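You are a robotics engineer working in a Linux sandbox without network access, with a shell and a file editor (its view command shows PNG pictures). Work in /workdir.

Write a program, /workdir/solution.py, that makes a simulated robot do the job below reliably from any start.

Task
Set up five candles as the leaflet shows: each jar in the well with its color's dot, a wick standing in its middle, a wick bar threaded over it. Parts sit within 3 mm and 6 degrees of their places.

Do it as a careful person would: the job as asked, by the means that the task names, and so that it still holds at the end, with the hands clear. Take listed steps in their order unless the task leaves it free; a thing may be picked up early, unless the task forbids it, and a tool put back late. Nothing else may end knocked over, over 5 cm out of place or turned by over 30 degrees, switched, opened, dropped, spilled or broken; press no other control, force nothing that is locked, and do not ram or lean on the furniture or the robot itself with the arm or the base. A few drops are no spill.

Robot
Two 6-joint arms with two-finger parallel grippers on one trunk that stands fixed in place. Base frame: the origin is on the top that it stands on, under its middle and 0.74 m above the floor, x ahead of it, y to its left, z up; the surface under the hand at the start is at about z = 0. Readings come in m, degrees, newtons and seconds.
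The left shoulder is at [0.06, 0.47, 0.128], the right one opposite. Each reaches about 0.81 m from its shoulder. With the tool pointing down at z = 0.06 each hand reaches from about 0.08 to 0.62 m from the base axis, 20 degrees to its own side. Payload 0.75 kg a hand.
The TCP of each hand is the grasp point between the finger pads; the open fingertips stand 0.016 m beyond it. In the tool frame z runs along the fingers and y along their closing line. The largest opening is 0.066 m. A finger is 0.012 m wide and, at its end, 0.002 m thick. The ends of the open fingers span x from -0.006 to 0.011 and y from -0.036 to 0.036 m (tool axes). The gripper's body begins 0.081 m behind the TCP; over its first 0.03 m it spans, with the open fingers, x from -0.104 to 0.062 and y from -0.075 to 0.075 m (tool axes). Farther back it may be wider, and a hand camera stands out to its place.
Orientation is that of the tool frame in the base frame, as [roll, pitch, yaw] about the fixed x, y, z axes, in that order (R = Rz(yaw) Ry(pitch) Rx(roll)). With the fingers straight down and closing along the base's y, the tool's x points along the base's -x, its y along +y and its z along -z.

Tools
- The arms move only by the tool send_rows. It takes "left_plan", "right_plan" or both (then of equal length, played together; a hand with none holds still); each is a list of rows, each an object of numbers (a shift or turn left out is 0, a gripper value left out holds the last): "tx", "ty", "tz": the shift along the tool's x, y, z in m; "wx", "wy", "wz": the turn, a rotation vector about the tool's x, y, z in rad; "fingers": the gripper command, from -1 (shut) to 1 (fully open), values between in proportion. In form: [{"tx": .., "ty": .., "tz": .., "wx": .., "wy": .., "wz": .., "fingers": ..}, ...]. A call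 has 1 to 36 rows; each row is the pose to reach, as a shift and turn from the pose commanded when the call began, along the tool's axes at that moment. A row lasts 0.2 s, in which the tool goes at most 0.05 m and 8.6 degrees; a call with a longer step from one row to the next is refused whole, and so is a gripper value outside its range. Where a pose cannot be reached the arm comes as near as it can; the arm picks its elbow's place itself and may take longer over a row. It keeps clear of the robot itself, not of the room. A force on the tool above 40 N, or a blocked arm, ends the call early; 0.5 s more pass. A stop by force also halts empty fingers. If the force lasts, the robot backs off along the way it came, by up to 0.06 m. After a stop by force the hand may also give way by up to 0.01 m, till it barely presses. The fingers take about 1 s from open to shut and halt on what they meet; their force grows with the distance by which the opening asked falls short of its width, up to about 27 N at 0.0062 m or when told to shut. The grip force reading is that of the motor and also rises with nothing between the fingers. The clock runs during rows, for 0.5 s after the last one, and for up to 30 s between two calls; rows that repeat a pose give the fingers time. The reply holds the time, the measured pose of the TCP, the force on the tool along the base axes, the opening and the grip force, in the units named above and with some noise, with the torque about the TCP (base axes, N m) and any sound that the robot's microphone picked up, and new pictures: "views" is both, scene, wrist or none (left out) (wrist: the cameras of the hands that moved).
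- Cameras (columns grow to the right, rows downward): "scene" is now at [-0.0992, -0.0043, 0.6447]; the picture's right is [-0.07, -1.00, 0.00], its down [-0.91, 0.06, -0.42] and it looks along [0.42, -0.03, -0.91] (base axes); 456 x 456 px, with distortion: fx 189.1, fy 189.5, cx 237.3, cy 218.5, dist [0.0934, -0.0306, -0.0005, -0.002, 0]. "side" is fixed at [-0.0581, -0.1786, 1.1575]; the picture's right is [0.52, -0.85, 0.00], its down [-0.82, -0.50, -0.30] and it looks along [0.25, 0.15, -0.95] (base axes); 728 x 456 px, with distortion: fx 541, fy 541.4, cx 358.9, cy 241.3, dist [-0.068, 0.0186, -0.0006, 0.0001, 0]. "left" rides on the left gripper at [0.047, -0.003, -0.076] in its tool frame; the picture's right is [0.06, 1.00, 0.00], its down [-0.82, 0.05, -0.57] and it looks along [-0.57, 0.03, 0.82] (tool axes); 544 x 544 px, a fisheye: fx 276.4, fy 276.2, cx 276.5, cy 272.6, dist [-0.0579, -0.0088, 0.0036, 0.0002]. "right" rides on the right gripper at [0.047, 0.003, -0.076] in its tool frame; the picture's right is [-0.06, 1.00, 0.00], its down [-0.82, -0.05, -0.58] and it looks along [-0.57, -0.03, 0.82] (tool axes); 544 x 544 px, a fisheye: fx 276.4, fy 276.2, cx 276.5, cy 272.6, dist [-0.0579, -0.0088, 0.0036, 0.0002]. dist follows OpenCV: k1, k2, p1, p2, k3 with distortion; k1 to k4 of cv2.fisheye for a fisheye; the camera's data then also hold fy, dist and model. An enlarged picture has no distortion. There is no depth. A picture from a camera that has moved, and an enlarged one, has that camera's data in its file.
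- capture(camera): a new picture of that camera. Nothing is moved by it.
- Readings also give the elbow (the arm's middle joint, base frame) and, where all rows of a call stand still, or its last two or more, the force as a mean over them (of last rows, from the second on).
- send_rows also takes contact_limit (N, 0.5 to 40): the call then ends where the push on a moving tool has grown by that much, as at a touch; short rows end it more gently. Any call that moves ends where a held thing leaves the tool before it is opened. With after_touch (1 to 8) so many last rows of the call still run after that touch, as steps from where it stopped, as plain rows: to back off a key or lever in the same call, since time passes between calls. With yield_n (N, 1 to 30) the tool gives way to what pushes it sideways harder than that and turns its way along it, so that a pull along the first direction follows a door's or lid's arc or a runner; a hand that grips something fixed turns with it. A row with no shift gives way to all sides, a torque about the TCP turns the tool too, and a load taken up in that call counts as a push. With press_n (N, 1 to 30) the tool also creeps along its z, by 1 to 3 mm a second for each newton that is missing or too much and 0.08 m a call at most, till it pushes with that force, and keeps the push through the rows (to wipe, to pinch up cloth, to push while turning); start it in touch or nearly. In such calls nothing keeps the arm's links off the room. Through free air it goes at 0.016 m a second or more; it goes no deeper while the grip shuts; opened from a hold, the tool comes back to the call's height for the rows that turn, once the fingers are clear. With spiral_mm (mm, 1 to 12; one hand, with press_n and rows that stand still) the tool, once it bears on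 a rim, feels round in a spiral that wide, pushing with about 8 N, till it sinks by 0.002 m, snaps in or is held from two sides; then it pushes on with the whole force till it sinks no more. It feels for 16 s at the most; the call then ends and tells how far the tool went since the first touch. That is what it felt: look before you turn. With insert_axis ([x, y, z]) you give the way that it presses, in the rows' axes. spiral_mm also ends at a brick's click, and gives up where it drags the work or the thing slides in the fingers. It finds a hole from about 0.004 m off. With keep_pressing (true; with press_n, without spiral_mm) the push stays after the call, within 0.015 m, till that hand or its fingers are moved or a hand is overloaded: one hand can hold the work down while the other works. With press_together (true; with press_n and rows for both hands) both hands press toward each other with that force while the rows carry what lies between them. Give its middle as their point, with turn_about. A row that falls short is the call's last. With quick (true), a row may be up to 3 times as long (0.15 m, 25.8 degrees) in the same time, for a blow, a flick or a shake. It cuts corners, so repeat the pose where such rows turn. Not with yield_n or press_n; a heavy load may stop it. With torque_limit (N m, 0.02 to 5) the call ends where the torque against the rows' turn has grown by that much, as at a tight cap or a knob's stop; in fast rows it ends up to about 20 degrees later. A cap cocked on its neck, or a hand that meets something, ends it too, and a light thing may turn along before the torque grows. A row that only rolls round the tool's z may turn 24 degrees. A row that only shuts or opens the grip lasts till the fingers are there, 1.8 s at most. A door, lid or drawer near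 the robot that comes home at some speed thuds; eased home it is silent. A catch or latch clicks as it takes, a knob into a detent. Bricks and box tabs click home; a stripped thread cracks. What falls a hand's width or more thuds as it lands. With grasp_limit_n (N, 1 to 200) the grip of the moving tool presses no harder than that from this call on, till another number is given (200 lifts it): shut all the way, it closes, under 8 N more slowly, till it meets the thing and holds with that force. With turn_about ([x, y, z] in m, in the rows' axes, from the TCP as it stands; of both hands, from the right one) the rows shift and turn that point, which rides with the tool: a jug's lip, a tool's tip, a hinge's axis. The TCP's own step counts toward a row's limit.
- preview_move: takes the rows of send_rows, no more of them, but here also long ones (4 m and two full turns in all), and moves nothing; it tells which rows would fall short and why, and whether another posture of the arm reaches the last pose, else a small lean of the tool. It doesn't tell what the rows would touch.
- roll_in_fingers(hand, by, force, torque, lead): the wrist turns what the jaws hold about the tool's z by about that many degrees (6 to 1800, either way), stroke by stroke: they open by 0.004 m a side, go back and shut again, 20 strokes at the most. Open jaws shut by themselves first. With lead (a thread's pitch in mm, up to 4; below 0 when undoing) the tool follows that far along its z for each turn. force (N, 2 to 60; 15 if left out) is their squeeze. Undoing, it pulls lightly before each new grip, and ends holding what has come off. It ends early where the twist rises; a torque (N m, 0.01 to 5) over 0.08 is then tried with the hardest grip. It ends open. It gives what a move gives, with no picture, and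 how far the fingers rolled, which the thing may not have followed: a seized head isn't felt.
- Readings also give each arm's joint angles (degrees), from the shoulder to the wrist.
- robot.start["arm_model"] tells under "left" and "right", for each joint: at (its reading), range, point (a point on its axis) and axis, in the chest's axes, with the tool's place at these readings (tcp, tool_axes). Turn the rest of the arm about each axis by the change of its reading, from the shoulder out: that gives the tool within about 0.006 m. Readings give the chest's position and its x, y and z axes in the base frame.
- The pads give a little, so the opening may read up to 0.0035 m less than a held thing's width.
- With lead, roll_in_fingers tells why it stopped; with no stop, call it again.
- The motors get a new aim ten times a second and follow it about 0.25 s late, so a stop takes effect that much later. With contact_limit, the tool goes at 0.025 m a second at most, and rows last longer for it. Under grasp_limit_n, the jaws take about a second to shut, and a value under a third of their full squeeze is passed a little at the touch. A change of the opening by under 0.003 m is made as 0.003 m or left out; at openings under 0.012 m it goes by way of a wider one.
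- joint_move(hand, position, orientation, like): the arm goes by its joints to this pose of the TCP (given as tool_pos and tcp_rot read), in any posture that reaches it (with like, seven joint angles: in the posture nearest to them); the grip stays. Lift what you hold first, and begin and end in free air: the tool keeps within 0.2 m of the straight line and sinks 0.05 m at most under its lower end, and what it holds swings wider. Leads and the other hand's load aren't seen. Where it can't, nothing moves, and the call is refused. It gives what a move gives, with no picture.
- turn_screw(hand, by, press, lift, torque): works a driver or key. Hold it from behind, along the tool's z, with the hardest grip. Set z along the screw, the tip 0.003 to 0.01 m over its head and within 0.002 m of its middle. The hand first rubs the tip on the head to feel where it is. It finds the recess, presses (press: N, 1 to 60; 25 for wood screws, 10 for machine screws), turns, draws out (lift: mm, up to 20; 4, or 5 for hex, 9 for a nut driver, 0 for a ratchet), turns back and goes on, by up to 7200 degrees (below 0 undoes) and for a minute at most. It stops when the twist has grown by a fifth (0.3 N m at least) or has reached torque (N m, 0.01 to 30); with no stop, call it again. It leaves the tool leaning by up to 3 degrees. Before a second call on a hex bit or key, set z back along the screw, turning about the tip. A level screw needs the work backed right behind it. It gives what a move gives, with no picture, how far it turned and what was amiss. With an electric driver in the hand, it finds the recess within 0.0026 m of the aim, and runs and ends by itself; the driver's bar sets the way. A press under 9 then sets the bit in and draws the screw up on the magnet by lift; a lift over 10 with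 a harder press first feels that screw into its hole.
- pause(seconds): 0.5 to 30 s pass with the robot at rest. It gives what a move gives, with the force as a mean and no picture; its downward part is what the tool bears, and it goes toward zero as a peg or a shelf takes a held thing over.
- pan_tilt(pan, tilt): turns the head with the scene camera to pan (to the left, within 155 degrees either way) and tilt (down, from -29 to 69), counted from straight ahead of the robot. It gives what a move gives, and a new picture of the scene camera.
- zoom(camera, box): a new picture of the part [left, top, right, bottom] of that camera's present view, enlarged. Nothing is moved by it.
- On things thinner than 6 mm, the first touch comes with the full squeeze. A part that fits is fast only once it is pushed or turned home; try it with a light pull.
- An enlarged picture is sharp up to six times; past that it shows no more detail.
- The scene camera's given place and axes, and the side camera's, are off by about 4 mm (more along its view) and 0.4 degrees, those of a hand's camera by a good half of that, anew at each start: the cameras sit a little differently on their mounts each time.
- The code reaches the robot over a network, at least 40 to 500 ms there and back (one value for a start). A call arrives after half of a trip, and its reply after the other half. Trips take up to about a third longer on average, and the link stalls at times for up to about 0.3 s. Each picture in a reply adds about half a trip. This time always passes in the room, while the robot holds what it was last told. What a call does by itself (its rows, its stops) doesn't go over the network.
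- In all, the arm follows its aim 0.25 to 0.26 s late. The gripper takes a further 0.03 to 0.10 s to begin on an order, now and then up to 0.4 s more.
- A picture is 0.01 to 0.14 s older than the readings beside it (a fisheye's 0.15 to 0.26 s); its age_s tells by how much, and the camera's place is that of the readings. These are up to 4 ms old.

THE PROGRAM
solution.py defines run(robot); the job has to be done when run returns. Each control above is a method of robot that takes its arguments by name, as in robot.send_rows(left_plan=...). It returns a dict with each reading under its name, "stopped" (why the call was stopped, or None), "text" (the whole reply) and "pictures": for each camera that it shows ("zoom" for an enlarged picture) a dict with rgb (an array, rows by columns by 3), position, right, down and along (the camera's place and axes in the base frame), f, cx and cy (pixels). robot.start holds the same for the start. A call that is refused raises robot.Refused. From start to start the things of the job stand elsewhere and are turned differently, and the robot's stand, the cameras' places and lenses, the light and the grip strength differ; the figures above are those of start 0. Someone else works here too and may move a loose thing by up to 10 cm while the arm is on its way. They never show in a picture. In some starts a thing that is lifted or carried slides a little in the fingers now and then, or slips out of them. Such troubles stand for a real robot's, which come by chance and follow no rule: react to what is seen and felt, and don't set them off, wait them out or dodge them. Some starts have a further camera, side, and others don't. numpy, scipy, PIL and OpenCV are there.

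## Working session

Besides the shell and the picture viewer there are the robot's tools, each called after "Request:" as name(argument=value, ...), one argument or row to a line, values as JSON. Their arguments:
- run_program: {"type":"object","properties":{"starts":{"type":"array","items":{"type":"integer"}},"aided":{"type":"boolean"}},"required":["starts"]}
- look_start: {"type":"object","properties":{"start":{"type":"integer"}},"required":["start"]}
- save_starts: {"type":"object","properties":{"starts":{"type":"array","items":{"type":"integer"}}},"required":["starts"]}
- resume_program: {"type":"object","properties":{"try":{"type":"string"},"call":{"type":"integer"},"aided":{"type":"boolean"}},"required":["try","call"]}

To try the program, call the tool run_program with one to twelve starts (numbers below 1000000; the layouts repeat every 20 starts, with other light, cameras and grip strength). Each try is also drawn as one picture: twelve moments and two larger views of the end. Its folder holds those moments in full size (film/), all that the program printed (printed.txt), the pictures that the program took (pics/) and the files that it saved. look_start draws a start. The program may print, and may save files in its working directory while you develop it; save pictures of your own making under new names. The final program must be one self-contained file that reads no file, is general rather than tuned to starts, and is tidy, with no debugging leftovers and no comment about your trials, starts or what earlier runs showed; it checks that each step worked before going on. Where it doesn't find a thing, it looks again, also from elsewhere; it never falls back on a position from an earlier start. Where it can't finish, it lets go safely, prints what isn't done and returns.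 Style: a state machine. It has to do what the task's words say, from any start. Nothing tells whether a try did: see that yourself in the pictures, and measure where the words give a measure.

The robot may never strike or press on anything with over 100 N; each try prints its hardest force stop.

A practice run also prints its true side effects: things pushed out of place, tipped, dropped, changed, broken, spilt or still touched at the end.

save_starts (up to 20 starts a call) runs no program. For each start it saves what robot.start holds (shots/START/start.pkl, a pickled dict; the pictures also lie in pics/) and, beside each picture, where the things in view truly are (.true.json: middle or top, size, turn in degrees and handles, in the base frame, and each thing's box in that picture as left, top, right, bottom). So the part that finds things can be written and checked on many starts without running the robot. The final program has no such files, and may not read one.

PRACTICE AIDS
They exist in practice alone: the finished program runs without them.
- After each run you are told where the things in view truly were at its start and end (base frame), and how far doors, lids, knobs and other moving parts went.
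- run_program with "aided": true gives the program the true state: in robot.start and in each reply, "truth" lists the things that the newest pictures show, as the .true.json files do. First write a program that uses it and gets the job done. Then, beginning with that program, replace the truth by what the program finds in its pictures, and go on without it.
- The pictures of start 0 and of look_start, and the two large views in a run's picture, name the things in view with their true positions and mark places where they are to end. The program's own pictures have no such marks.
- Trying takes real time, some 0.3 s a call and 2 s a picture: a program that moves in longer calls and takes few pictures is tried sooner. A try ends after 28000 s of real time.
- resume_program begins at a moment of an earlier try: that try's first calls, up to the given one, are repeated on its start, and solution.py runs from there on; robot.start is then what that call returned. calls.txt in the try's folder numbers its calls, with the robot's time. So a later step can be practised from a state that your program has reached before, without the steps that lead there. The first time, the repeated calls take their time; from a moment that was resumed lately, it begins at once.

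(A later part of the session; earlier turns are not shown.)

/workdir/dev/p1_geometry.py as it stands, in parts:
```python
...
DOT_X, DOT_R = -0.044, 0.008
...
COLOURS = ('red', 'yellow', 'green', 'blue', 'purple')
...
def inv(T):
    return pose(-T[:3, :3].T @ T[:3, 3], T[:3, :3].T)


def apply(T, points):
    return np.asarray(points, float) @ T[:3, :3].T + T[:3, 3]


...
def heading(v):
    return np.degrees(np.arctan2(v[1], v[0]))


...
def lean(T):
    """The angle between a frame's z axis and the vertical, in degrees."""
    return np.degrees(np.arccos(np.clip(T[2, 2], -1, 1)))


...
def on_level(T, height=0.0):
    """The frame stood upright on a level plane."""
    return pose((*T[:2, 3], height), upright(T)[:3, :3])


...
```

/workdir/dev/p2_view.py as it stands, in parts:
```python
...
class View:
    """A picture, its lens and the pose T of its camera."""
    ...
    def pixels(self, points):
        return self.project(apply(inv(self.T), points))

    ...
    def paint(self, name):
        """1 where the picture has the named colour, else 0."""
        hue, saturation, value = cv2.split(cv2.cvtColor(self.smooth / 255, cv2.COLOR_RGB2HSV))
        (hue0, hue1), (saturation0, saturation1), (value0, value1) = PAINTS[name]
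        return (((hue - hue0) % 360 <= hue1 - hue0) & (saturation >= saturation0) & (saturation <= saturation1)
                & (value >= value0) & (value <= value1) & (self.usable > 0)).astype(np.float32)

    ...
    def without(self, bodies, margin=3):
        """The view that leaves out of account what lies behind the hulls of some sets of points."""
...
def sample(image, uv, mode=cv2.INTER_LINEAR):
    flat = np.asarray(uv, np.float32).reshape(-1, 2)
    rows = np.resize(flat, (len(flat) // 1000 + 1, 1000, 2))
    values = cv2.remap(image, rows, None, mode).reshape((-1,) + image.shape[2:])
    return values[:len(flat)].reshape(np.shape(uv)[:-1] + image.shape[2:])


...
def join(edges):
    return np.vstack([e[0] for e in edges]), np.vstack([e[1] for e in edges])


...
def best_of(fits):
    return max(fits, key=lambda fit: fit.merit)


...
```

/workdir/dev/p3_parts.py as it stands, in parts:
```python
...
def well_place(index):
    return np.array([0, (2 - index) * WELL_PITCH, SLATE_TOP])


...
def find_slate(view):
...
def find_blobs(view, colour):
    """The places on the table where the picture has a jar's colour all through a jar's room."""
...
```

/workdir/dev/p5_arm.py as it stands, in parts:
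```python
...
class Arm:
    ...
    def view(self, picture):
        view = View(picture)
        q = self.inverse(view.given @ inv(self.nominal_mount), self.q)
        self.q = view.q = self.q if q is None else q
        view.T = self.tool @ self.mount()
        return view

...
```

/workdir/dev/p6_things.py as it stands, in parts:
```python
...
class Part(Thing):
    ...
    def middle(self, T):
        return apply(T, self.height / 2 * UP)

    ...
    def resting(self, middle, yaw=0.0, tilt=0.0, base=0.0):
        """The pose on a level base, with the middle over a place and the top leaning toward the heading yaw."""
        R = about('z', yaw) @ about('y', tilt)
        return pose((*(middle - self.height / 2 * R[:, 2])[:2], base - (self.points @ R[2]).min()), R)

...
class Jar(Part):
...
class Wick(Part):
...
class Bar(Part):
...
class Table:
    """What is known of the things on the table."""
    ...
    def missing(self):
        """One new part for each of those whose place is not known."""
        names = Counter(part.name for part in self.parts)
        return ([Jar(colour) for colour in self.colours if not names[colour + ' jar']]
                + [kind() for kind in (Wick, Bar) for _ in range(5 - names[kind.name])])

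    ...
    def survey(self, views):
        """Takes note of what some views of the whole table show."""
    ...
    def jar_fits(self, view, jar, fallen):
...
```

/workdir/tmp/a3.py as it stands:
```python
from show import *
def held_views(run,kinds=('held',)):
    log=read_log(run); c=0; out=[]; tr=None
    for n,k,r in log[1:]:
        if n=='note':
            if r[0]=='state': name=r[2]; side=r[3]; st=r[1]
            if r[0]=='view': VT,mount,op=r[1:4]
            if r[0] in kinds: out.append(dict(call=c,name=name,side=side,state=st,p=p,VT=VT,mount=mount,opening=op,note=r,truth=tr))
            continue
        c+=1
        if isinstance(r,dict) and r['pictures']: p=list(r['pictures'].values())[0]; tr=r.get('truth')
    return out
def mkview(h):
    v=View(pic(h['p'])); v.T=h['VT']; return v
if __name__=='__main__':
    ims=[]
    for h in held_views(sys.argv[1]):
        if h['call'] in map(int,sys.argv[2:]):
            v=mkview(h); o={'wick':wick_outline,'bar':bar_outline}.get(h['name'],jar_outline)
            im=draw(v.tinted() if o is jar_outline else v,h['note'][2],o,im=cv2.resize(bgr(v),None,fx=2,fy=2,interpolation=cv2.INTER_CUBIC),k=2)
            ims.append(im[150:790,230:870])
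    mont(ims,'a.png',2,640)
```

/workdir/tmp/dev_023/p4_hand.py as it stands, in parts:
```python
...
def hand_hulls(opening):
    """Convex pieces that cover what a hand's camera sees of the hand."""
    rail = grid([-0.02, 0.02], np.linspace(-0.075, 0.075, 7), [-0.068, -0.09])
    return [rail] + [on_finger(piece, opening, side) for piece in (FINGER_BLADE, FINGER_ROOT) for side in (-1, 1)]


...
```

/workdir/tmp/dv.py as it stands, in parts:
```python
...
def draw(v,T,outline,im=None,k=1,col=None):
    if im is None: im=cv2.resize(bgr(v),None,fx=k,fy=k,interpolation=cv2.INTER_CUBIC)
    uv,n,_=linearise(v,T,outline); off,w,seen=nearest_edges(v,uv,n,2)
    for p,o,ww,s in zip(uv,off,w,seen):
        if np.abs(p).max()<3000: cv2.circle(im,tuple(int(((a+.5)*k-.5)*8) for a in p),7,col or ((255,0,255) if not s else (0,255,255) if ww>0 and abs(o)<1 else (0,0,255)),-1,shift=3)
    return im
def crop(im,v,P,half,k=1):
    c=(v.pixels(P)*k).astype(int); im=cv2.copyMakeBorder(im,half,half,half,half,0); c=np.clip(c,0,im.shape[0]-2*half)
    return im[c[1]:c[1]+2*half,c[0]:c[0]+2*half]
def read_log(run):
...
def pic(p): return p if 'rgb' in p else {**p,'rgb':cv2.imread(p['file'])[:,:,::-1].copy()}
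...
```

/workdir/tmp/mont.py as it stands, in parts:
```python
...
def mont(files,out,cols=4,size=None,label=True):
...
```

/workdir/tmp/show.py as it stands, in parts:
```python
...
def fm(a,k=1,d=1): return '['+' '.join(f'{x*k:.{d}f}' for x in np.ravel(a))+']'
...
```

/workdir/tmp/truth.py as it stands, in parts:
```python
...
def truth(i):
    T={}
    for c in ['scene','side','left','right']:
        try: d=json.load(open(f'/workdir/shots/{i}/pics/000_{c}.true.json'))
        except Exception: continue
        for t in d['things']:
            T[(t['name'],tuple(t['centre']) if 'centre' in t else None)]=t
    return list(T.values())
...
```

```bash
            best = cheapest([best, self.direct(part, part.T, spot, best.cost)])
        if best.arm is None and part.lying:
            for place in (spot[:3, 3] for spot in spots):
                for arm in self.arms:
                    spot = part.resting(place, heading(arm.shoulder - place), part.flat)
                    if self.space(part, spot).gap(apply(spot, part.points)) > 0.015:
                        best = cheapest([best, self.relay(part, spot, pose(place), best.cost)])
        return best

    def relay(self, part, spot, goal, limit):
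        """The first of two moves that bring a part to a goal by way of a spot, with the cost of both."""
        rest = self.direct(part, spot, goal, limit - 3).cost + 3
        move = self.direct(part, part.T, spot, 2 * (limit - rest)) if rest < limit else Move()
        return move._replace(cost=rest + move.cost / 2)

    def toward(self, parts, seat):
        """The best move that brings one of some parts to a seat, or on its way there."""
        best, standing = Move(), [part for part in parts if not part.lying]
        for part in standing:
            best = cheapest([best, self.direct(part, part.T, seat, best.cost)])
        for part in standing if best.cost > 7 else []:
            for spot in self.spots(part, part.place):
                best = cheapest([best, self.relay(part, spot, seat, best.cost)])
        return best if best.arm else cheapest(self.aside(part) for part in parts if part.lying)

    def clearing(self, parts):
        """A move that takes a loose neighbour away from one of some parts."""
        pairs = [(apart(part.place, other.place), part, other) for part in parts for other in self.table.loose]
        moves = (self.aside(other, part) for distance, part, other in sorted(pairs, key=lambda pair: pair[0])
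                 if other is not part and distance < 0.11)
        return next((move for move in moves if move.arm), Move())


E
rm p7_job.py
cat > p8_job.py <<'E'
# ---------------------------------------------------------------- the job

class Job:
    """A state machine: each state is a method that returns the next one."""

    def __init__(self, robot):
        self.robot, self.arms = robot, [Arm(robot, side) for side in ('left', 'right')]
        self.wide = self.head = self.table = self.planner = None
        self.arm = self.part = self.move = self.task = self.held = self.target = None
        self.failures, self.troubles, self.tries, self.rounds, self.reviews = Counter(), 0, 0, 0, 0
        self.searched, self.last_lost = False, np.zeros(3)

    def run(self):
        state = self.prepare
        while state:
            self.robot.note('state', state.__name__, self.part and self.part.name, self.arm and self.arm.side, self.task and self.task[1])
            try:
                state = state()
            except (Trouble, self.robot.Refused) as trouble:
                print(f'{state.__name__}: {trouble}')
                self.troubles += 1
                state = self.recover if self.troubles < 7 else self.give_up if self.troubles < 9 else None
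        undone = [f'{kind.__name__.lower()} {well + 1}' for kind in STAGES for well in range(5)
                  if not self.table or (kind, well) not in self.table.placed]
        print('Not done, counted from the left: ' + ', '.join(undone) if undone else 'All five candles are set up.')

    # -- looking

    def zoom(self, centre, half):
        """An enlarged view from the head of a square around a place."""
        corners = self.wide.pixels(np.asarray(centre) + grid([-half, half], [-half, half], [0]))
        size = self.wide.usable.shape[0] - 1
        reach = min(np.ptp(corners, axis=0).max(), size) / 2
        middle = np.clip((corners.min(0) + corners.max(0)) / 2, reach, size - reach)
        box = [int(v) for v in (*(middle - reach), *(middle + reach))]
        view = View(self.robot.zoom(camera='scene', box=box)['pictures']['zoom'])
        view.T = self.head @ view.given
        self.robot.note('view', view.T, None, None, None)
        return view

    def watch(self):
        """Finds again, from the head, the loose parts that someone has moved."""
        view = View(self.robot.capture(camera='scene')['pictures']['scene'])
        view.T = self.head @ view.given
        for part in self.table.vanished(view):
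            if self.held is None or part is not self.part:
                self.lose(part, self.zoom(part.place, 0.17))

    def lose(self, part, *views):
        """Gives up what is known of a part, and looks for it in some views."""
        self.searched, self.last_lost = False, part.place
        self.table.forget(part)
        self.table.discover(views)
        self.robot.note('lose', part.name, part.T, [(p.name, p.T) for p in self.table.loose[-1:]], len(self.table.missing()))

    def fit_slate(self, view):
        """The view without what the parts hide."""
        return view.without([part.body for part in self.table.parts if not isinstance(part, Wick)], 4)

    def look(self, arm):
        """A view from the hand. Where it shows the slate well, the arm is placed in the world by that."""
        arm.drift, slate = np.eye(4), self.table.slate
        view = arm.look()
        if self.held is not None:
            self.part.T = arm.tool @ self.held
        clear = self.fit_slate(arm.past_hand(view))
        if len(arm.sightings) < 3:
            limit = np.radians(4 if arm.sightings else 8)
            turns = twists(rx=(limit, 0.0105), ry=(limit, 0.0105), rz=(limit, 0.035))[:, 3:] @ view.T[:3, :3].T @ slate[:3, :3]
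            moves = np.c_[np.cross(apply(inv(slate), view.T[:3, 3]), turns), turns]
            fit = locate(clear, slate, slate_outline, [0.02] * 3 + [0.1] * 3, moves, 2, 3, (10, 8, 5, 3, 2, 2))
        else:
            fit = Fit(clear, slate, slate_outline, [0.002] * 3 + [0.006] * 3, (8, 5, 3, 2, 2))
        self.robot.note('slate', arm.side, fit.quality, fit.matched.sum(), twist_of(inv(slate) @ fit.T))
        if fit.matched.sum() > max(30, 0.7 * fit.seen.sum()) or fit.matched.sum() > max(50, 0.45 * fit.seen.sum()):
            arm.drift = slate @ inv(arm.learn(view, fit, slate))
            view.T = arm.tool @ arm.mount()
        self.robot.note('view', view.T, arm.mount(), arm.opening, arm.drift)
        return view

    def see_held(self):
        """Measures how the part lies in the hand, and gives a view of what lies behind it."""
        arm, part = self.arm, self.part
        view = self.look(arm)
        fit = part.fit_held(view, arm.tool @ self.held)
        self.robot.note('held', fit.quality, fit.T, arm.tool @ self.held, arm.opening)
        if fit.quality < 0.45 or not self.holding():
            raise Trouble(f'the {part.name} is not seen in the hand')
        part.T, self.held = fit.T, inv(arm.tool) @ fit.T
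        return arm.past_hand(view).without([part.body])

    def sight(self):
        """Looks at the part to be taken. True if it is about where it was thought to be, and still to be moved."""
        part, table = self.part, self.table
        view = self.arm.past_hand(self.look(self.arm))
        guesses = [part.T] + [part.resting(part.middle(part.T), heading(-part.T[:3, 2]), part.flat, part.body[:, 2].min())
                              for _ in range(part.lying)]
        fit = best_of(part.fit(view, guess) for guess in guesses)
        self.robot.note('near', fit.quality, fit.T, part.T)
        if fit.quality < part.good:
            table.doubts.append((part.name, part.middle(part.T)))
            self.lose(part, view)
            return False
        same = apart(fit.place, part.place) < 0.01 and fit.T[:3, 2] @ part.T[:3, 2] > 0.98
        part.T = fit.T if lean(fit.T) > 3 else upright(fit.T)
        return not self.accept(part, fit, self.task) and same

    def accept(self, part, fit, task):
        """Counts a task as done if a fit shows the part on its seat."""
        kind, well = task
        if not isinstance(part, kind) or not part.sits(fit, self.table.seat(kind, well)):
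            return False
        self.table.forget(part)
        part.T, self.table.placed[task], self.troubles = on_level(fit.T, kind.seat), part, 0
        return True

    # -- moving

    def holding(self):
        return self.held is not None and self.arm.opening > max(self.part.width - 0.0045, 0.0008)

    def travel(self, arm, goal, opening=None):
        arm.drift, points = np.eye(4), hand_points(max(arm.opening, opening or 0))
        carried = self.part if self.held is not None and arm is self.arm else None
        if carried:
            points = np.vstack([points, apply(self.held, carried.points)])
        space = Space(thing for thing in self.table.things if thing is not carried)
        arm.move(*space.route(arm, goal, points), opening=opening)

    def park(self, *arms):
        for arm in arms:
            if np.linalg.norm(way(arm.tool, arm.parking)[:3]) > 0.03:
                self.travel(arm, arm.parking)

    def make_way(self, arm):
        self.park(*(other for other in self.arms if other is not arm))

    def bring(self, T, speed):
        """Moves the held part to a pose."""
        self.arm.move(T @ inv(self.held), speed=speed)

    def height(self):
        """How far the held part is above its target."""
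        return (self.arm.tool @ self.held)[2, 3] - self.target[2, 3]

    def align(self, goal, above, point=np.eye(4)):
        """Brings a point of the held part above a goal, from where it will sink right onto that."""
        for _ in range(4):
            self.arm.settle(goal, self.held @ point, above, 0.0007)
            self.see_held()
            miss = self.arm.miss(goal, self.held @ point, above)
            self.robot.note('align', miss)
            if np.hypot(*miss[:2]) < 0.0009 and abs(miss[2]) < 0.0025:
                break

    def let_go(self):
        arm, part = self.arm, self.part
        T, self.held = arm.tool @ self.held, None
        part.T = pose((*T[:2, 3], self.target[2, 3]), self.target[:3, :3])
        arm.grip(part.opening)
        arm.move(arm.drawn_in(arm.tool @ pose((0, 0, -part.clear - 0.01))), speed=0.06)

    def again(self, state, why):
        self.tries += 1
        if self.tries > 4:
            raise Trouble(why)
        return state

    def blame(self):
        """Makes the move that has just failed dearer, and its task later."""
        if self.move:
            self.failures.update([self.task, (self.part.name, self.arm.side, self.move.tilt)])
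            self.move = None

    # -- states: getting to know the table

    def prepare(self):
        for arm in self.arms:
            arm.anchor()
            arm.move(arm.drawn_in(raised(arm.tool, max(0.28 - arm.tool[2, 3], 0))), arm.parking, opening=FULL_OPENING)
        return self.orient

    def orient(self):
        """Finds the slate, which then tells where the cameras truly are, and the colours of its dots."""
        self.head = np.eye(4)
        for pan in (-10, 10, -30):
            self.wide = View(self.robot.pan_tilt(pan=pan, tilt=60)['pictures']['scene'])
            for y in (-0.1, 0.2, -0.42):
                view = self.zoom((0.29, y, 0), 0.27)
                for fit in find_slate(view):
                    dots = view.pixels(apply(fit.T, [well_place(well) + (DOT_X, 0, 0) for well in range(5)]))
                    colours = [COLOURS[k] for k in np.argmax([sample(view.paint(c), dots) for c in COLOURS], 0)]
                    if fit.quality > 0.5 and len(set(colours)) == 5:
                        self.table, self.head = Table(self.arms, on_level(fit.T), colours), on_level(fit.T) @ inv(fit.T)
                        self.planner = Planner(self.table, self.arms, self.failures)
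                        return self.survey
        print('The slate with its five dots is not to be seen.')
        return None

    def survey(self):
        self.park(*self.arms)
        self.table.survey([self.zoom((0.29, y, 0), 0.27) for y in (0.2, -0.1, -0.42)])
        self.robot.note('survey', self.table.slate, self.table.colours, [(p.name, p.T) for p in self.table.loose], [t.T for t in self.table.holders + self.table.leaflets])
        return self.calibrate

    def calibrate(self):
        """Has each arm learn how far its readings are off, by looking at the slate from several sides."""
        slate = self.table.slate
        for arm in self.arms[::-1]:
            if len(arm.sightings) < 3:
                self.make_way(arm)
                self.travel(arm, tool_pose((0.22, 0.25 * arm.sign, 0.2), -50 * arm.sign), FULL_OPENING)
                arm.find_mount()
                along = np.clip(apply(inv(slate), arm.shoulder)[1], -0.12, 0.12)
                for swing, tilt, height, shift in ((0, 15, 0.29, 0), (-45, 0, 0.25, 0), (45, 10, 0.25, 0.08), (0, 25, 0.23, 0.2)):
                    centre = apply(slate, (0, along + shift * (arm.sign < 0), 0))
                    yaw = heading(centre - arm.shoulder) + swing
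                    eye = centre + about('z', yaw) @ (-height * np.tan(np.radians(tilt + 8)), 0, height)
                    self.travel(arm, arm.drawn_in(tool_pose(eye, yaw, tilt) @ pose(-arm.nominal_mount[:3, 3])))
                    self.look(arm)
                if len(arm.sightings) < 3:
                    raise Trouble(f'the {arm.side} hand does not see the slate')
        return self.scan

    def scan(self):
        """Looks with the hands' cameras for the parts that the head does not see."""
        space, stands = Space(self.table.things), []
        for arm in self.arms:
            for yaw, radius in grid(np.array([-100, -65, -30, 5]) * arm.sign, [0.22, 0.42]):
                T = tool_pose(arm.shoulder * (1, 1, 0) + about('z', yaw) @ (radius, 0, 0.17), yaw, 15)
                if space.room(arm, T, hand_points(FULL_OPENING)) > 0.03 and arm.solve(T) is not None:
                    stands.append((arm, T))
        for arm, T in sorted(stands, key=lambda stand: apart(stand[1][:3, 3], self.last_lost)):
            if self.table.missing():
                self.make_way(arm)
                self.travel(arm, T, FULL_OPENING)
                self.table.discover([arm.past_hand(self.look(arm))])
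        self.searched = True
        return self.choose

    def choose(self):
        """Picks the next move. A loose part on the slate goes first; then jars, wicks and bars have their turns."""
        table, self.move, self.rounds = self.table, None, self.rounds + 1
        self.watch()
        if table.missing() and not self.searched:
            return self.survey
        tasks = [(kind, well) for stage, kind in enumerate(STAGES) for well in range(5)
                 if (kind, well) not in table.placed and self.failures[kind, well] < 8
                 and (stage == 0 or (STAGES[stage - 1], well) in table.placed)]
        if not tasks or self.rounds > 100:
            return self.review
        tasks = [(kind, well) for kind, well in tasks if kind is tasks[0][0]]
        self.task = min(tasks, key=lambda task: self.failures[task] // 2)
        parts = [part for part in table.loose if self.suits(part, self.task)]
        strays = [part for part in table.loose if table.on_slate(part.middle(part.T))]
        if strays:
            stray = max(strays, key=lambda part: STAGES.index(type(part)))
            own = [task for task in tasks if self.suits(stray, task)]
            if own:
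                self.task, parts = min(own, key=lambda task: apart(table.seat(*task)[:3, 3], stray.place)), [stray]
            else:
                self.move = self.planner.aside(stray)
        if not self.move or not self.move.arm:
            self.move = self.planner.toward(parts, table.seat(*self.task))
        if not self.move.arm:
            self.move = self.planner.clearing(parts)
        if not self.move.arm:
            self.failures[self.task] += 3
            self.move, self.searched = None, False
            return self.choose
        self.arm, self.part = self.move.arm, self.move.part
        self.robot.note('plan', self.part.name, self.arm.side, self.move.cost, self.part.T @ self.move.grasp, self.move.goal)
        return self.approach

    def suits(self, part, task):
        return isinstance(part, task[0]) and (not isinstance(part, Jar) or part.colour == self.table.colours[task[1]])

    # -- states: moving a part

    def approach(self):
        arm, part = self.arm, self.part
        self.make_way(arm)
        self.travel(arm, arm.drawn_in(part.T @ self.move.grasp @ pose((0, 0, -part.clear - 0.035))), part.opening)
        if not self.sight():
            return self.choose
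        arm.move(arm.drawn_in(part.T @ self.move.grasp @ pose((0, 0, -part.clear))), speed=0.08)
        return self.take if self.sight() else self.choose

    def take(self):
        arm, part = self.arm, self.part
        grasp = part.T @ self.move.grasp
        arm.settle(arm.drawn_in(grasp @ pose((0, 0, -part.clear))), within=0.002, height=0.008, tries=2)
        arm.learn_lag(*arm.move(grasp, speed=0.04))
        arm.settle(grasp, within=0.001, height=0.0015, tries=5)
        arm.grip(0)
        self.robot.note('gripped', arm.opening, arm.tool)
        self.held = part.between_pads(inv(arm.tool) @ part.T)
        if not self.holding() or arm.opening > part.width + 0.002:
            self.held = None
            raise Trouble(f'the fingers have not shut on the {part.name}')
        return self.lift

    def lift(self):
        T = self.arm.tool @ self.held
        rise = self.planner.rise(self.part, T)
        if rise > 0.02 and 3 < lean(T) < 45:
            T = upright(T)
            self.bring(raised(T, 0.006), 0.03)
        self.arm.move(self.arm.drawn_in(raised(T, rise) @ inv(self.held)), speed=0.05)
        self.see_held()
        return self.carry

    def carry(self):
        """Brings the part over its goal; if there is none, or the grip does not allow it, over a spot on the table."""
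        arm, part, planner = self.arm, self.part, self.planner
        self.watch()
        for goal in ([self.move.goal] if self.move else []) + planner.spots(part, part.place):
            rise = planner.rise(part, goal)
            tool = planner.space(part, goal).hold(arm, part, goal, rise, inv(self.held))[1]
            if tool is not None:
                self.target, self.tries = tool @ self.held, 0
                self.travel(arm, raised(tool, rise))
                if not self.table.on_slate(goal[:3, 3]):
                    return self.put_down
                return {Jar: self.insert_jar, Wick: self.insert_wick, Bar: self.thread_bar}[type(part)]
        raise Trouble(f'no place for the {part.name}')

    def put_down(self):
        self.see_held()
        self.arm.settle(raised(self.target, 0.006), self.held, within=0.003, tries=2)
        self.bring(raised(self.target, -0.0025), 0.015)
        self.let_go()
        self.troubles = 0
        return self.choose

    def insert_jar(self):
        depth = SLATE_TOP - WELL_FLOOR
        self.see_held()
        self.align(raised(self.target, depth - 0.001), 0.0045)
        self.arm.sink(self.height() - depth + 0.004, self.held[:3, 3])
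        self.robot.note('down', 0, way(self.target, self.arm.tool @ self.held), self.arm.aim - self.arm.q)
        if self.height() > depth - 0.0015:
            self.bring(raised(self.target, depth - 0.006), 0.015)
        if self.height() < depth - 0.0015:
            self.bring(raised(self.target, -0.003), 0.015)
            self.see_held()
        self.robot.note('down', 1, way(self.target, self.arm.tool @ self.held), self.arm.aim - self.arm.q)
        if self.height() < 0.003:
            return self.release
        self.bring(raised(self.target, depth + 0.012), 0.04)
        return self.again(self.insert_jar, 'the jar does not go into its well')

    def insert_wick(self):
        jar = self.table.placed[Jar, self.task[1]]
        view = self.see_held()
        if not self.tries:
            seat = self.table.seat(Jar, self.task[1])
            fit = jar.fit(view, seat, 0.002)
            self.robot.note('jar', fit.quality, way(seat, fit.T))
            if jar.sits(fit, seat):
                off = fit.place - seat[:3, 3]
                jar.T[:2, 3] = seat[:2, 3] + off[:2] * 0.0009 / max(np.hypot(*off[:2]), 0.0009)
            self.target[:2, 3] = jar.place[:2]
            self.bring(raised(self.target, 0.02), 0.05)
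            self.see_held()
        self.align(self.target, 0.004)
        self.arm.sink(self.height() + 0.0015, self.held[:3, 3])
        self.see_held()
        self.robot.note('down', 0, way(self.target, self.arm.tool @ self.held), self.arm.aim - self.arm.q)
        if apart(self.part.place, self.target[:3, 3]) < 0.0014 and self.height() < 0.0015:
            return self.release
        self.bring(raised(self.target, 0.012), 0.04)
        return self.again(self.insert_wick, 'the wick does not come to the middle of its jar')

    def thread_bar(self):
        """Holds the bar aside to see the wick's tip, and then lowers its hole over that."""
        arm, wick, hole = self.arm, self.table.placed[Wick, self.task[1]], pose(BAR_FOOT * UP)
        high, seat = raised(self.target, Bar.entry - Bar.seat), self.table.seat(Wick, self.task[1])
        for T in sorted((high @ pose((0.03, y, 0)) @ inv(self.held) for y in (-0.022, 0.022)), key=arm.stretch):
            arm.move(arm.drawn_in(T), speed=0.06)
            view = self.see_held()
            fit = wick.fit(view, wick.T, 0.003)
            self.robot.note('tip', fit.quality, apply(fit.T, WICK_H * UP) - apply(seat, WICK_H * UP), fit.T)
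            if wick.sits(fit, seat):
                break
        else:
            self.lose(wick, view)
            raise Trouble('the wick does not stand in its place')
        goal = pose(apply(fit.T, (WICK_H - 0.001) * UP), self.target[:3, :3])
        self.bring(raised(goal, 0.014) @ inv(hole), 0.05)
        self.align(goal, 0.0045, hole)
        arm.sink(0.006 - way(self.part.T @ hole, goal)[2], (self.held @ hole)[:3, 3])
        self.see_held()
        self.robot.note('down', 0, way(goal, self.part.T @ hole), arm.aim - arm.q)
        if way(goal, self.part.T @ hole)[2] < -0.002:
            return self.seat_bar
        self.bring(high, 0.04)
        return self.again(self.thread_bar, 'the wick does not go through the bar')

    def seat_bar(self):
        self.target[:2, 3] = self.table.placed[Jar, self.task[1]].place[:2]
        self.bring(raised(self.target, 0.01), 0.02)
        self.arm.settle(raised(self.target, BAR_FOOT), self.held, 0.003, 0.001, tries=4)
        self.bring(raised(self.target, -0.002), 0.015)
        self.see_held()
        self.robot.note('down', 1, way(self.target, self.part.T), self.arm.aim - self.arm.q)
        if self.height() < 0.0025 and apart(self.part.place, self.target[:3, 3]) < 0.002:
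            return self.release
        return self.again(self.seat_bar, 'the bar does not sit on its jar')

    def release(self):
        self.let_go()
        return self.check

    def check(self):
        part, seat = self.part, self.table.seat(*self.task)
        view = self.arm.past_hand(self.look(self.arm))
        fit = part.fit(view, seat, 0.003)
        self.robot.note('check', fit.quality, way(seat, fit.T))
        if not self.accept(part, fit, self.task):
            print(f'check: the {part.name} is not in its place')
            self.blame()
            self.lose(part, view)
        return self.choose

    # -- states: troubles and the end

    def recover(self):
        """Backs off. A part still held is put down; one that is gone from the hand is looked for."""
        self.blame()
        arm = self.arm
        if self.holding():
            self.part.T = arm.tool @ self.held
            self.bring(raised(self.part.T, min(self.planner.rise(self.part, self.part.T), 0.015)), 0.04)
        elif arm:
            if self.held is not None:
                self.part.T, self.held = arm.tool @ self.held, None
                self.lose(self.part)
            if arm.opening < self.part.opening - 0.003:
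                arm.grip(self.part.opening)
            arm.move(arm.drawn_in(raised(arm.tool, 0.04 if arm.tool[2, 3] < 0.2 else 0.005)), speed=0.06)
        for stopped in (arm for arm in self.arms if arm.stopped):
            stopped.anchor()
        return self.lift if self.holding() else self.survey if self.table else self.prepare

    def review(self):
        """Looks at the candles from the head, with the hands clear. What seems amiss is taken up again."""
        table, self.reviews = self.table, self.reviews + 1
        self.park(*self.arms)
        count = len(table.placed)
        for well in range(5):
            view = self.zoom(table.seat(Bar, well)[:3, 3], 0.12)
            for kind in STAGES[::-1]:
                part = table.placed.get((kind, well))
                if part and (kind is Bar or (Bar, well) not in table.placed):
                    fit = part.fit(view, table.seat(kind, well), 0.003)
                    self.robot.note('review', part.name, fit.quality, way(table.seat(kind, well), fit.T))
                    if not part.sits(fit, table.seat(kind, well)):
                        table.forget(part)
                        table.loose.append(part)
        return self.choose if len(table.placed) < count and self.reviews < 3 else None

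    def give_up(self):
        """Sets down what is held where it is, and takes the hands away."""
        if self.holding():
            self.part.T = self.arm.tool @ self.held
            drop = min(self.planner.space(self.part, pose()).gap(self.part.body), self.part.body[:, 2].min())
            self.target = raised(self.part.T, -drop)
            self.bring(self.target, 0.03)
            self.let_go()
        self.held = None
        self.park(*self.arms if self.table else [])


def run(robot):
    Job(robot).run()
E
python3 - <<'E'
s=open('/workdir/dev/p5_arm.py').read()
s=s.replace("        self.shoulder = self.points[1]\n","        self.shoulder, self.parking = self.points[1], tool_pose((0.21, 0.5 * self.sign, 0.28))\n")
s=s.replace('''        """The joint readings along straight lines through the goals."""''','''        """The joint readings along straight lines through the goals; none if one is out of reach."""''')
s=s.replace("""            if end is None:
                raise Trouble('out of reach')
""","""            if end is None:
                return []
""")
s=s.replace("""        path = self.path(goals, 0.2 * speed)
""","""        path = self.path(goals, 0.2 * speed)
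        if not path:
            raise Trouble('out of reach')
""")
open('/workdir/dev/p5_arm.py','w').write(s)
E
sh build.sh; wc -l ../solution.py
```

```text
1756 ../solution.py
```

```bash
cd /workdir/tmp && cat > s1.py <<'E'
from show import *
class A:
    def __init__(s,y): s.shoulder=np.array([.06,y,.128])
ARMS=[A(.47),A(-.47)]
def tiles(run,k=0):
    log=read_log(run); z=[r['pictures']['zoom'] for n,_,r in log[1:] if n=='zoom']
    return [View(pic(p)) for p in z[3*k:3*k+3]]
def table_of(vs):
    fit=find_slate(vs[1])[0]; view=vs[1]
    dots = view.pixels(apply(fit.T, [well_place(well) + (DOT_X, 0, 0) for well in range(5)]))
    colours = [COLOURS[k] for k in np.argmax([sample(view.paint(c), dots) for c in COLOURS], 0)]
    t=Table(ARMS,on_level(fit.T),colours); t.head=on_level(fit.T)@inv(fit.T); t.q=fit.quality
    for v in vs: v.T=t.head@v.given
    return t
if __name__=='__main__':
  for run in sys.argv[1:]:
    t0=time.time(); vs=tiles(run); t=table_of(vs); t.survey(vs)
    T=truth(int(run.split('start')[1])%20); out={}
    for p in t.loose:
        m=p.middle(p.T); c=[x for x in T if p.name.split()[0] in x['name'] and (p.name!='wick' or 'waxed' in x['name'])]
        d=min(np.linalg.norm(m-x['centre']) for x in c); out.setdefault(type(p).__name__,[]).append(f'{d*1000:.0f}'+('L' if lean(p.T)>1 else ''))
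    print(run,f'q{t.q:.2f}',' '.join(k+':'+','.join(v) for k,v in out.items()),'miss',[p.name for p in t.missing()],len(t.holders),len(t.leaflets),f'{time.time()-t0:.0f}s',flush=True)
E
python3 s1.py 013_start0 013_start10 013_start13 013_start17 013_start19 013_start2 013_start4 013_start7 023_start21 023_start22 023_start24 023_start25 023_start26 023_start27 023_start28 023_start29
```

```text
013_start0 q1.00 Jar:7,7,4,4,5 Wick:6,5,7,5,4 Bar:5,6,4,4,4 miss [] 1 1 10s
013_start10 q1.00 Jar:7,7,6,5 Wick:5,10,8,8,6 Bar:6,6,6,6,6 miss [] 1 1 12s
013_start13 q1.00 Jar:2,2,6,5,16L Wick:5,4,3,3,3 Bar:4,4,2,3,4 miss [] 1 1 14s
013_start17 q1.00 Jar:8,8,7,8,7 Wick:8,8,9,10,9 Bar:7,7,7,7,8 miss [] 1 1 8s
013_start19 q1.00 Jar:6,6,4,5,6 Wick:8,5,5,6,7 Bar:6,5,4,5,5 miss [] 1 1 9s
013_start2 q1.00 Jar:4,3,4,3,3 Wick:5,4,6,3,5 Bar:3,3,4,3,3 miss [] 1 1 11s
013_start4 q1.00 Jar:9,10,6,6,5 Wick:9,8,9,7,9 Bar:5,7,8,5,7 miss [] 1 1 11s
013_start7 q1.00 Jar:7,7,2,3,4 Wick:8,6,7,6,7 Bar:5,6,5,5,5 miss [] 1 1 9s
023_start21 q1.00 Jar:2,2,5,4,4 Wick:2,3,2,2,2 Bar:3,4,3,4,4 miss [] 1 1 9s
023_start22 q1.00 Jar:8,6,5,5,4 Wick:8,11,8,10,9 Bar:5,5,4,4,4 miss [] 1 1 11s
023_start24 q1.00 Jar:3,4,3,3,4 Wick:6,5,3,4,5 Bar:3,4,3,3,3 miss [] 1 1 10s
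023_start25 q1.00 Jar:5,6,2,2,2 Wick:4,4,3,5,5 Bar:2,2,0,2,3 miss [] 1 1 9s
023_start26 q1.00 Jar:7,6,6,7,6 Wick:6,8,8,4,8 Bar:6,6,6,6,5 miss [] 1 1 9s
023_start27 q1.00 Jar:5,6,3,4,4 Wick:5,5,4,5,5 Bar:5,5,5,4,3 miss [] 1 1 9s
023_start28 q1.00 Jar:8,8,5,7,6 Wick:7,8,9,8,8 Bar:8,7,7,8,7 miss [] 1 1 9s
023_start29 q1.00 Jar:3,3,1,2,3 Wick:4,3,3,1,4 Bar:2,2,2,2,2 miss [] 1 1 10s
```

```bash
cd /workdir/tmp && cat > s2.py <<'E'
from s1 import *
vs=tiles('013_start10'); t=table_of(vs); print(t.colours)
v=vs[1]; dots=v.pixels(apply(t.slate,[well_place(w)+(DOT_X,0,0) for w in range(5)]))
print(cv2.cvtColor(sample(v.smooth,dots)[None]/255,cv2.COLOR_RGB2HSV))
ims=[bgr(v)]
vs=tiles('013_start13'); t=table_of(vs); t.survey(vs)
p=[p for p in t.loose if lean(p.T)>1][0]; print(p.name,ps(p.T))
for v in vs:
    for fallen in (0,1):
        for f in t.jar_fits(v,p,fallen): print(fallen,f'{f.quality:.2f}',f.merit,ps(f.T)); 
    for b in find_blobs(v,p.colour):
        f=p.fit(v,b,0.018); print('up',f.quality,f.merit); ims.append(crop(draw(v,f.T,jar_outline,k=3),v,p.place,200,3))
mont(ims,'a.png',3,500)
E
python3 s2.py
```

```text
['red', 'yellow', 'green', 'blue', 'red']
[[[357.83   0.62   0.81]
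  [ 51.83   0.72   0.98]
  [142.63   0.57   0.66]
  [219.09   0.67   0.81]
  [  0.     0.     0.  ]]]
green jar [139.0 156.2 9.9] lean23.2 yaw-120
1 0.78 86 [139.0 156.2 9.9] lean23.2 yaw-120
up 0.6907894736842105 58
1 0.78 66 [142.3 151.8 9.7] lean23.3 yaw-179
up 0.6724137931034483 40
```

View /workdir/tmp/a.png

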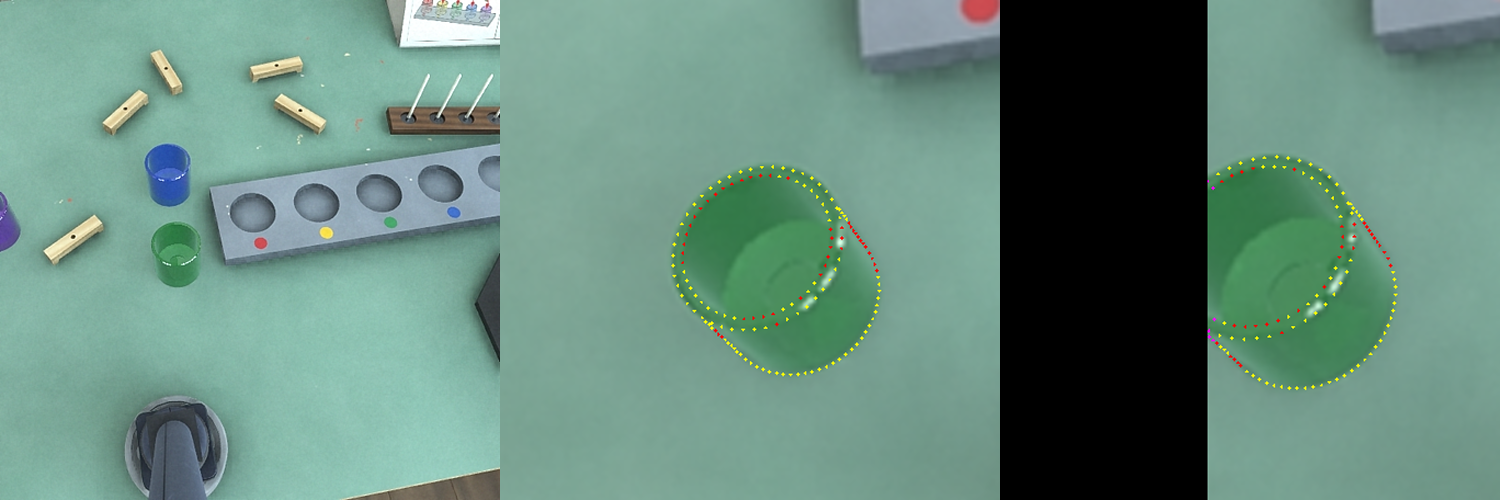

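```bash
cd /workdir/tmp && cat > s3.py <<'E'
from s1 import *
from a3 import held_views,mkview
from collections import defaultdict
Q=defaultdict(list)
for run in [f'023_start{n}' for n in (21,22,24,25,26,27,28,29)]:
    vs=tiles(run); t=table_of(vs)
    for c in COLOURS:
        j=Jar(c); q=max([j.fit(v,b,0.018).quality for v in vs for b in find_blobs(v,c)]); Q['tile '+c].append(q)
    for h in held_views(run,('near',)):
        v=mkview(h); n=h['name']; p=Jar(n.split()[0]) if 'jar' in n else Wick() if n=='wick' else Bar()
        v=v.without([apply(h['VT']@inv(h['mount']),hull) for hull in hand_hulls(h['opening'])])
        if h['note'][1]<p.good: continue
        f=p.fit(v,h['note'][3]); Q['near '+n].append(f.quality); Q['dev '+type(p).__name__].append(1000*np.linalg.norm(f.place-h['note'][2][:3,3])); Q['lean '+type(p).__name__].append(lean(f.T))
for k in sorted(Q): print(k,len(Q[k]),np.percentile(Q[k],[0,10,50,90,100]))
# lying jar
run='023_start25'; ims=[]
for k in (1,2,3):
    vs=tiles(run,k); t=table_of(tiles(run,0)); j=Jar('purple')
    for v in vs:
        v.T=t.head@v.given
        for b in find_blobs(v,'purple'):
            up=j.fit(v,b,.018); fs=[best_of(j.fit(v,j.resting(j.middle(b),yaw,90),.014,1) for yaw in range(a,a+180,15)) for a in (-90,90)]
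            print(k,f'up {up.quality:.2f} {up.merit}',*[f'| {f.quality:.2f} {f.merit} head{heading(f.T[:3,2]):.0f} {fm(j.middle(f.T),1000,0)}' for f in fs])
            if k==1: ims+=[crop(draw(v,f.T,jar_outline,k=3),v,j.middle(b),150,3) for f in fs]
log=read_log(run); c=0
for n,k,r in log[1:]:
    if n!='note':
        c+=1
        if isinstance(r,dict) and r['pictures']: p=list(r['pictures'].values())[0]
    elif r[0]=='view' and 214<=c<=240:
        v=View(pic(p)); v.T=r[1]; v=v.without([apply(r[1]@inv(r[2]),hull) for hull in hand_hulls(r[3])])
        for b in find_blobs(v,'purple')[:1]:
            up=j.fit(v,b,.018); fs=[best_of(j.fit(v,j.resting(j.middle(b),yaw,90),.014,1) for yaw in range(a,a+180,15)) for a in (-90,90)]
            fs=[j.fit(v,f.T,.004) for f in fs]
            print(c,f'up {up.quality:.2f} {up.merit}',*[f'| {f.quality:.2f} {f.merit} head{heading(f.T[:3,2]):.0f} {fm(j.middle(f.T),1000,0)}' for f in fs])
            ims+=[crop(draw(v,f.T,jar_outline,k=2),v,j.middle(b),200,2) for f in fs]
mont(ims[:12],'a.png',4,380)
E
python3 s3.py
```

```text
dev Bar 37 [0.   0.01 0.04 0.08 0.21]
dev Jar 56 [0.   0.01 0.02 0.11 8.81]
dev Wick 32 [0.14 0.26 0.83 1.37 2.68]
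lean Bar 37 [0.02 0.07 0.2  0.39 0.61]
lean Jar 56 [0.03 0.09 0.34 0.73 0.98]
lean Wick 32 [0.03 0.07 0.15 0.27 0.43]
near bar 37 [0.91 0.92 1.   1.   1.  ]
near blue jar 13 [0.84 0.84 0.94 0.97 0.97]
near green jar 8 [0.79 0.79 0.88 0.93 0.94]
near purple jar 19 [0.44 0.9  0.93 0.96 0.97]
near red jar 8 [0.88 0.88 0.91 0.96 0.96]
near wick 32 [0.86 0.91 0.97 1.   1.  ]
near yellow jar 8 [0.93 0.94 0.95 0.97 0.99]
tile blue 8 [0.74 0.76 0.79 0.87 0.89]
tile green 8 [0.78 0.81 0.84 0.89 0.89]
tile purple 8 [0.76 0.76 0.88 0.9  0.9 ]
tile red 8 [0.82 0.83 0.86 0.87 0.88]
tile yellow 8 [0.73 0.73 0.88 0.93 0.94]
1 up 0.44 -18 | 0.84 70 head-46 [320 -19 27] | 0.81 94 head135 [320 -19 27]
1 up 0.43 -22 | 0.84 70 head-46 [320 -19 27] | 0.80 92 head134 [320 -19 27]
2 up 0.41 -26 | 0.84 70 head-45 [320 -19 27] | 0.81 94 head135 [320 -19 27]
2 up 0.41 -26 | 0.85 72 head-46 [320 -19 27] | 0.80 90 head134 [320 -19 27]
3 up 0.45 -16 | 0.80 62 head-48 [323 -21 27] | 0.82 96 head132 [323 -21 27]
3 up 0.45 -16 | 0.82 66 head-49 [323 -21 27] | 0.84 102 head132 [323 -21 27]
214 up 0.43 -22 | 0.81 64 head-49 [330 -2 24] | 0.84 102 head133 [330 -2 24]
226 up 0.49 -2 | 0.81 54 head-47 [319 -18 23] | 0.82 56 head133 [319 -18 22]
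227 up 0.54 12 | 0.75 44 head-47 [319 -18 24] | 0.76 46 head133 [319 -18 23]
238 up 0.49 -2 | 0.72 38 head-46 [319 -18 24] | 0.77 48 head133 [319 -18 23]
240 up 0.54 12 | 0.69 34 head-48 [319 -19 27] | 0.66 28 head133 [319 -20 27]
```

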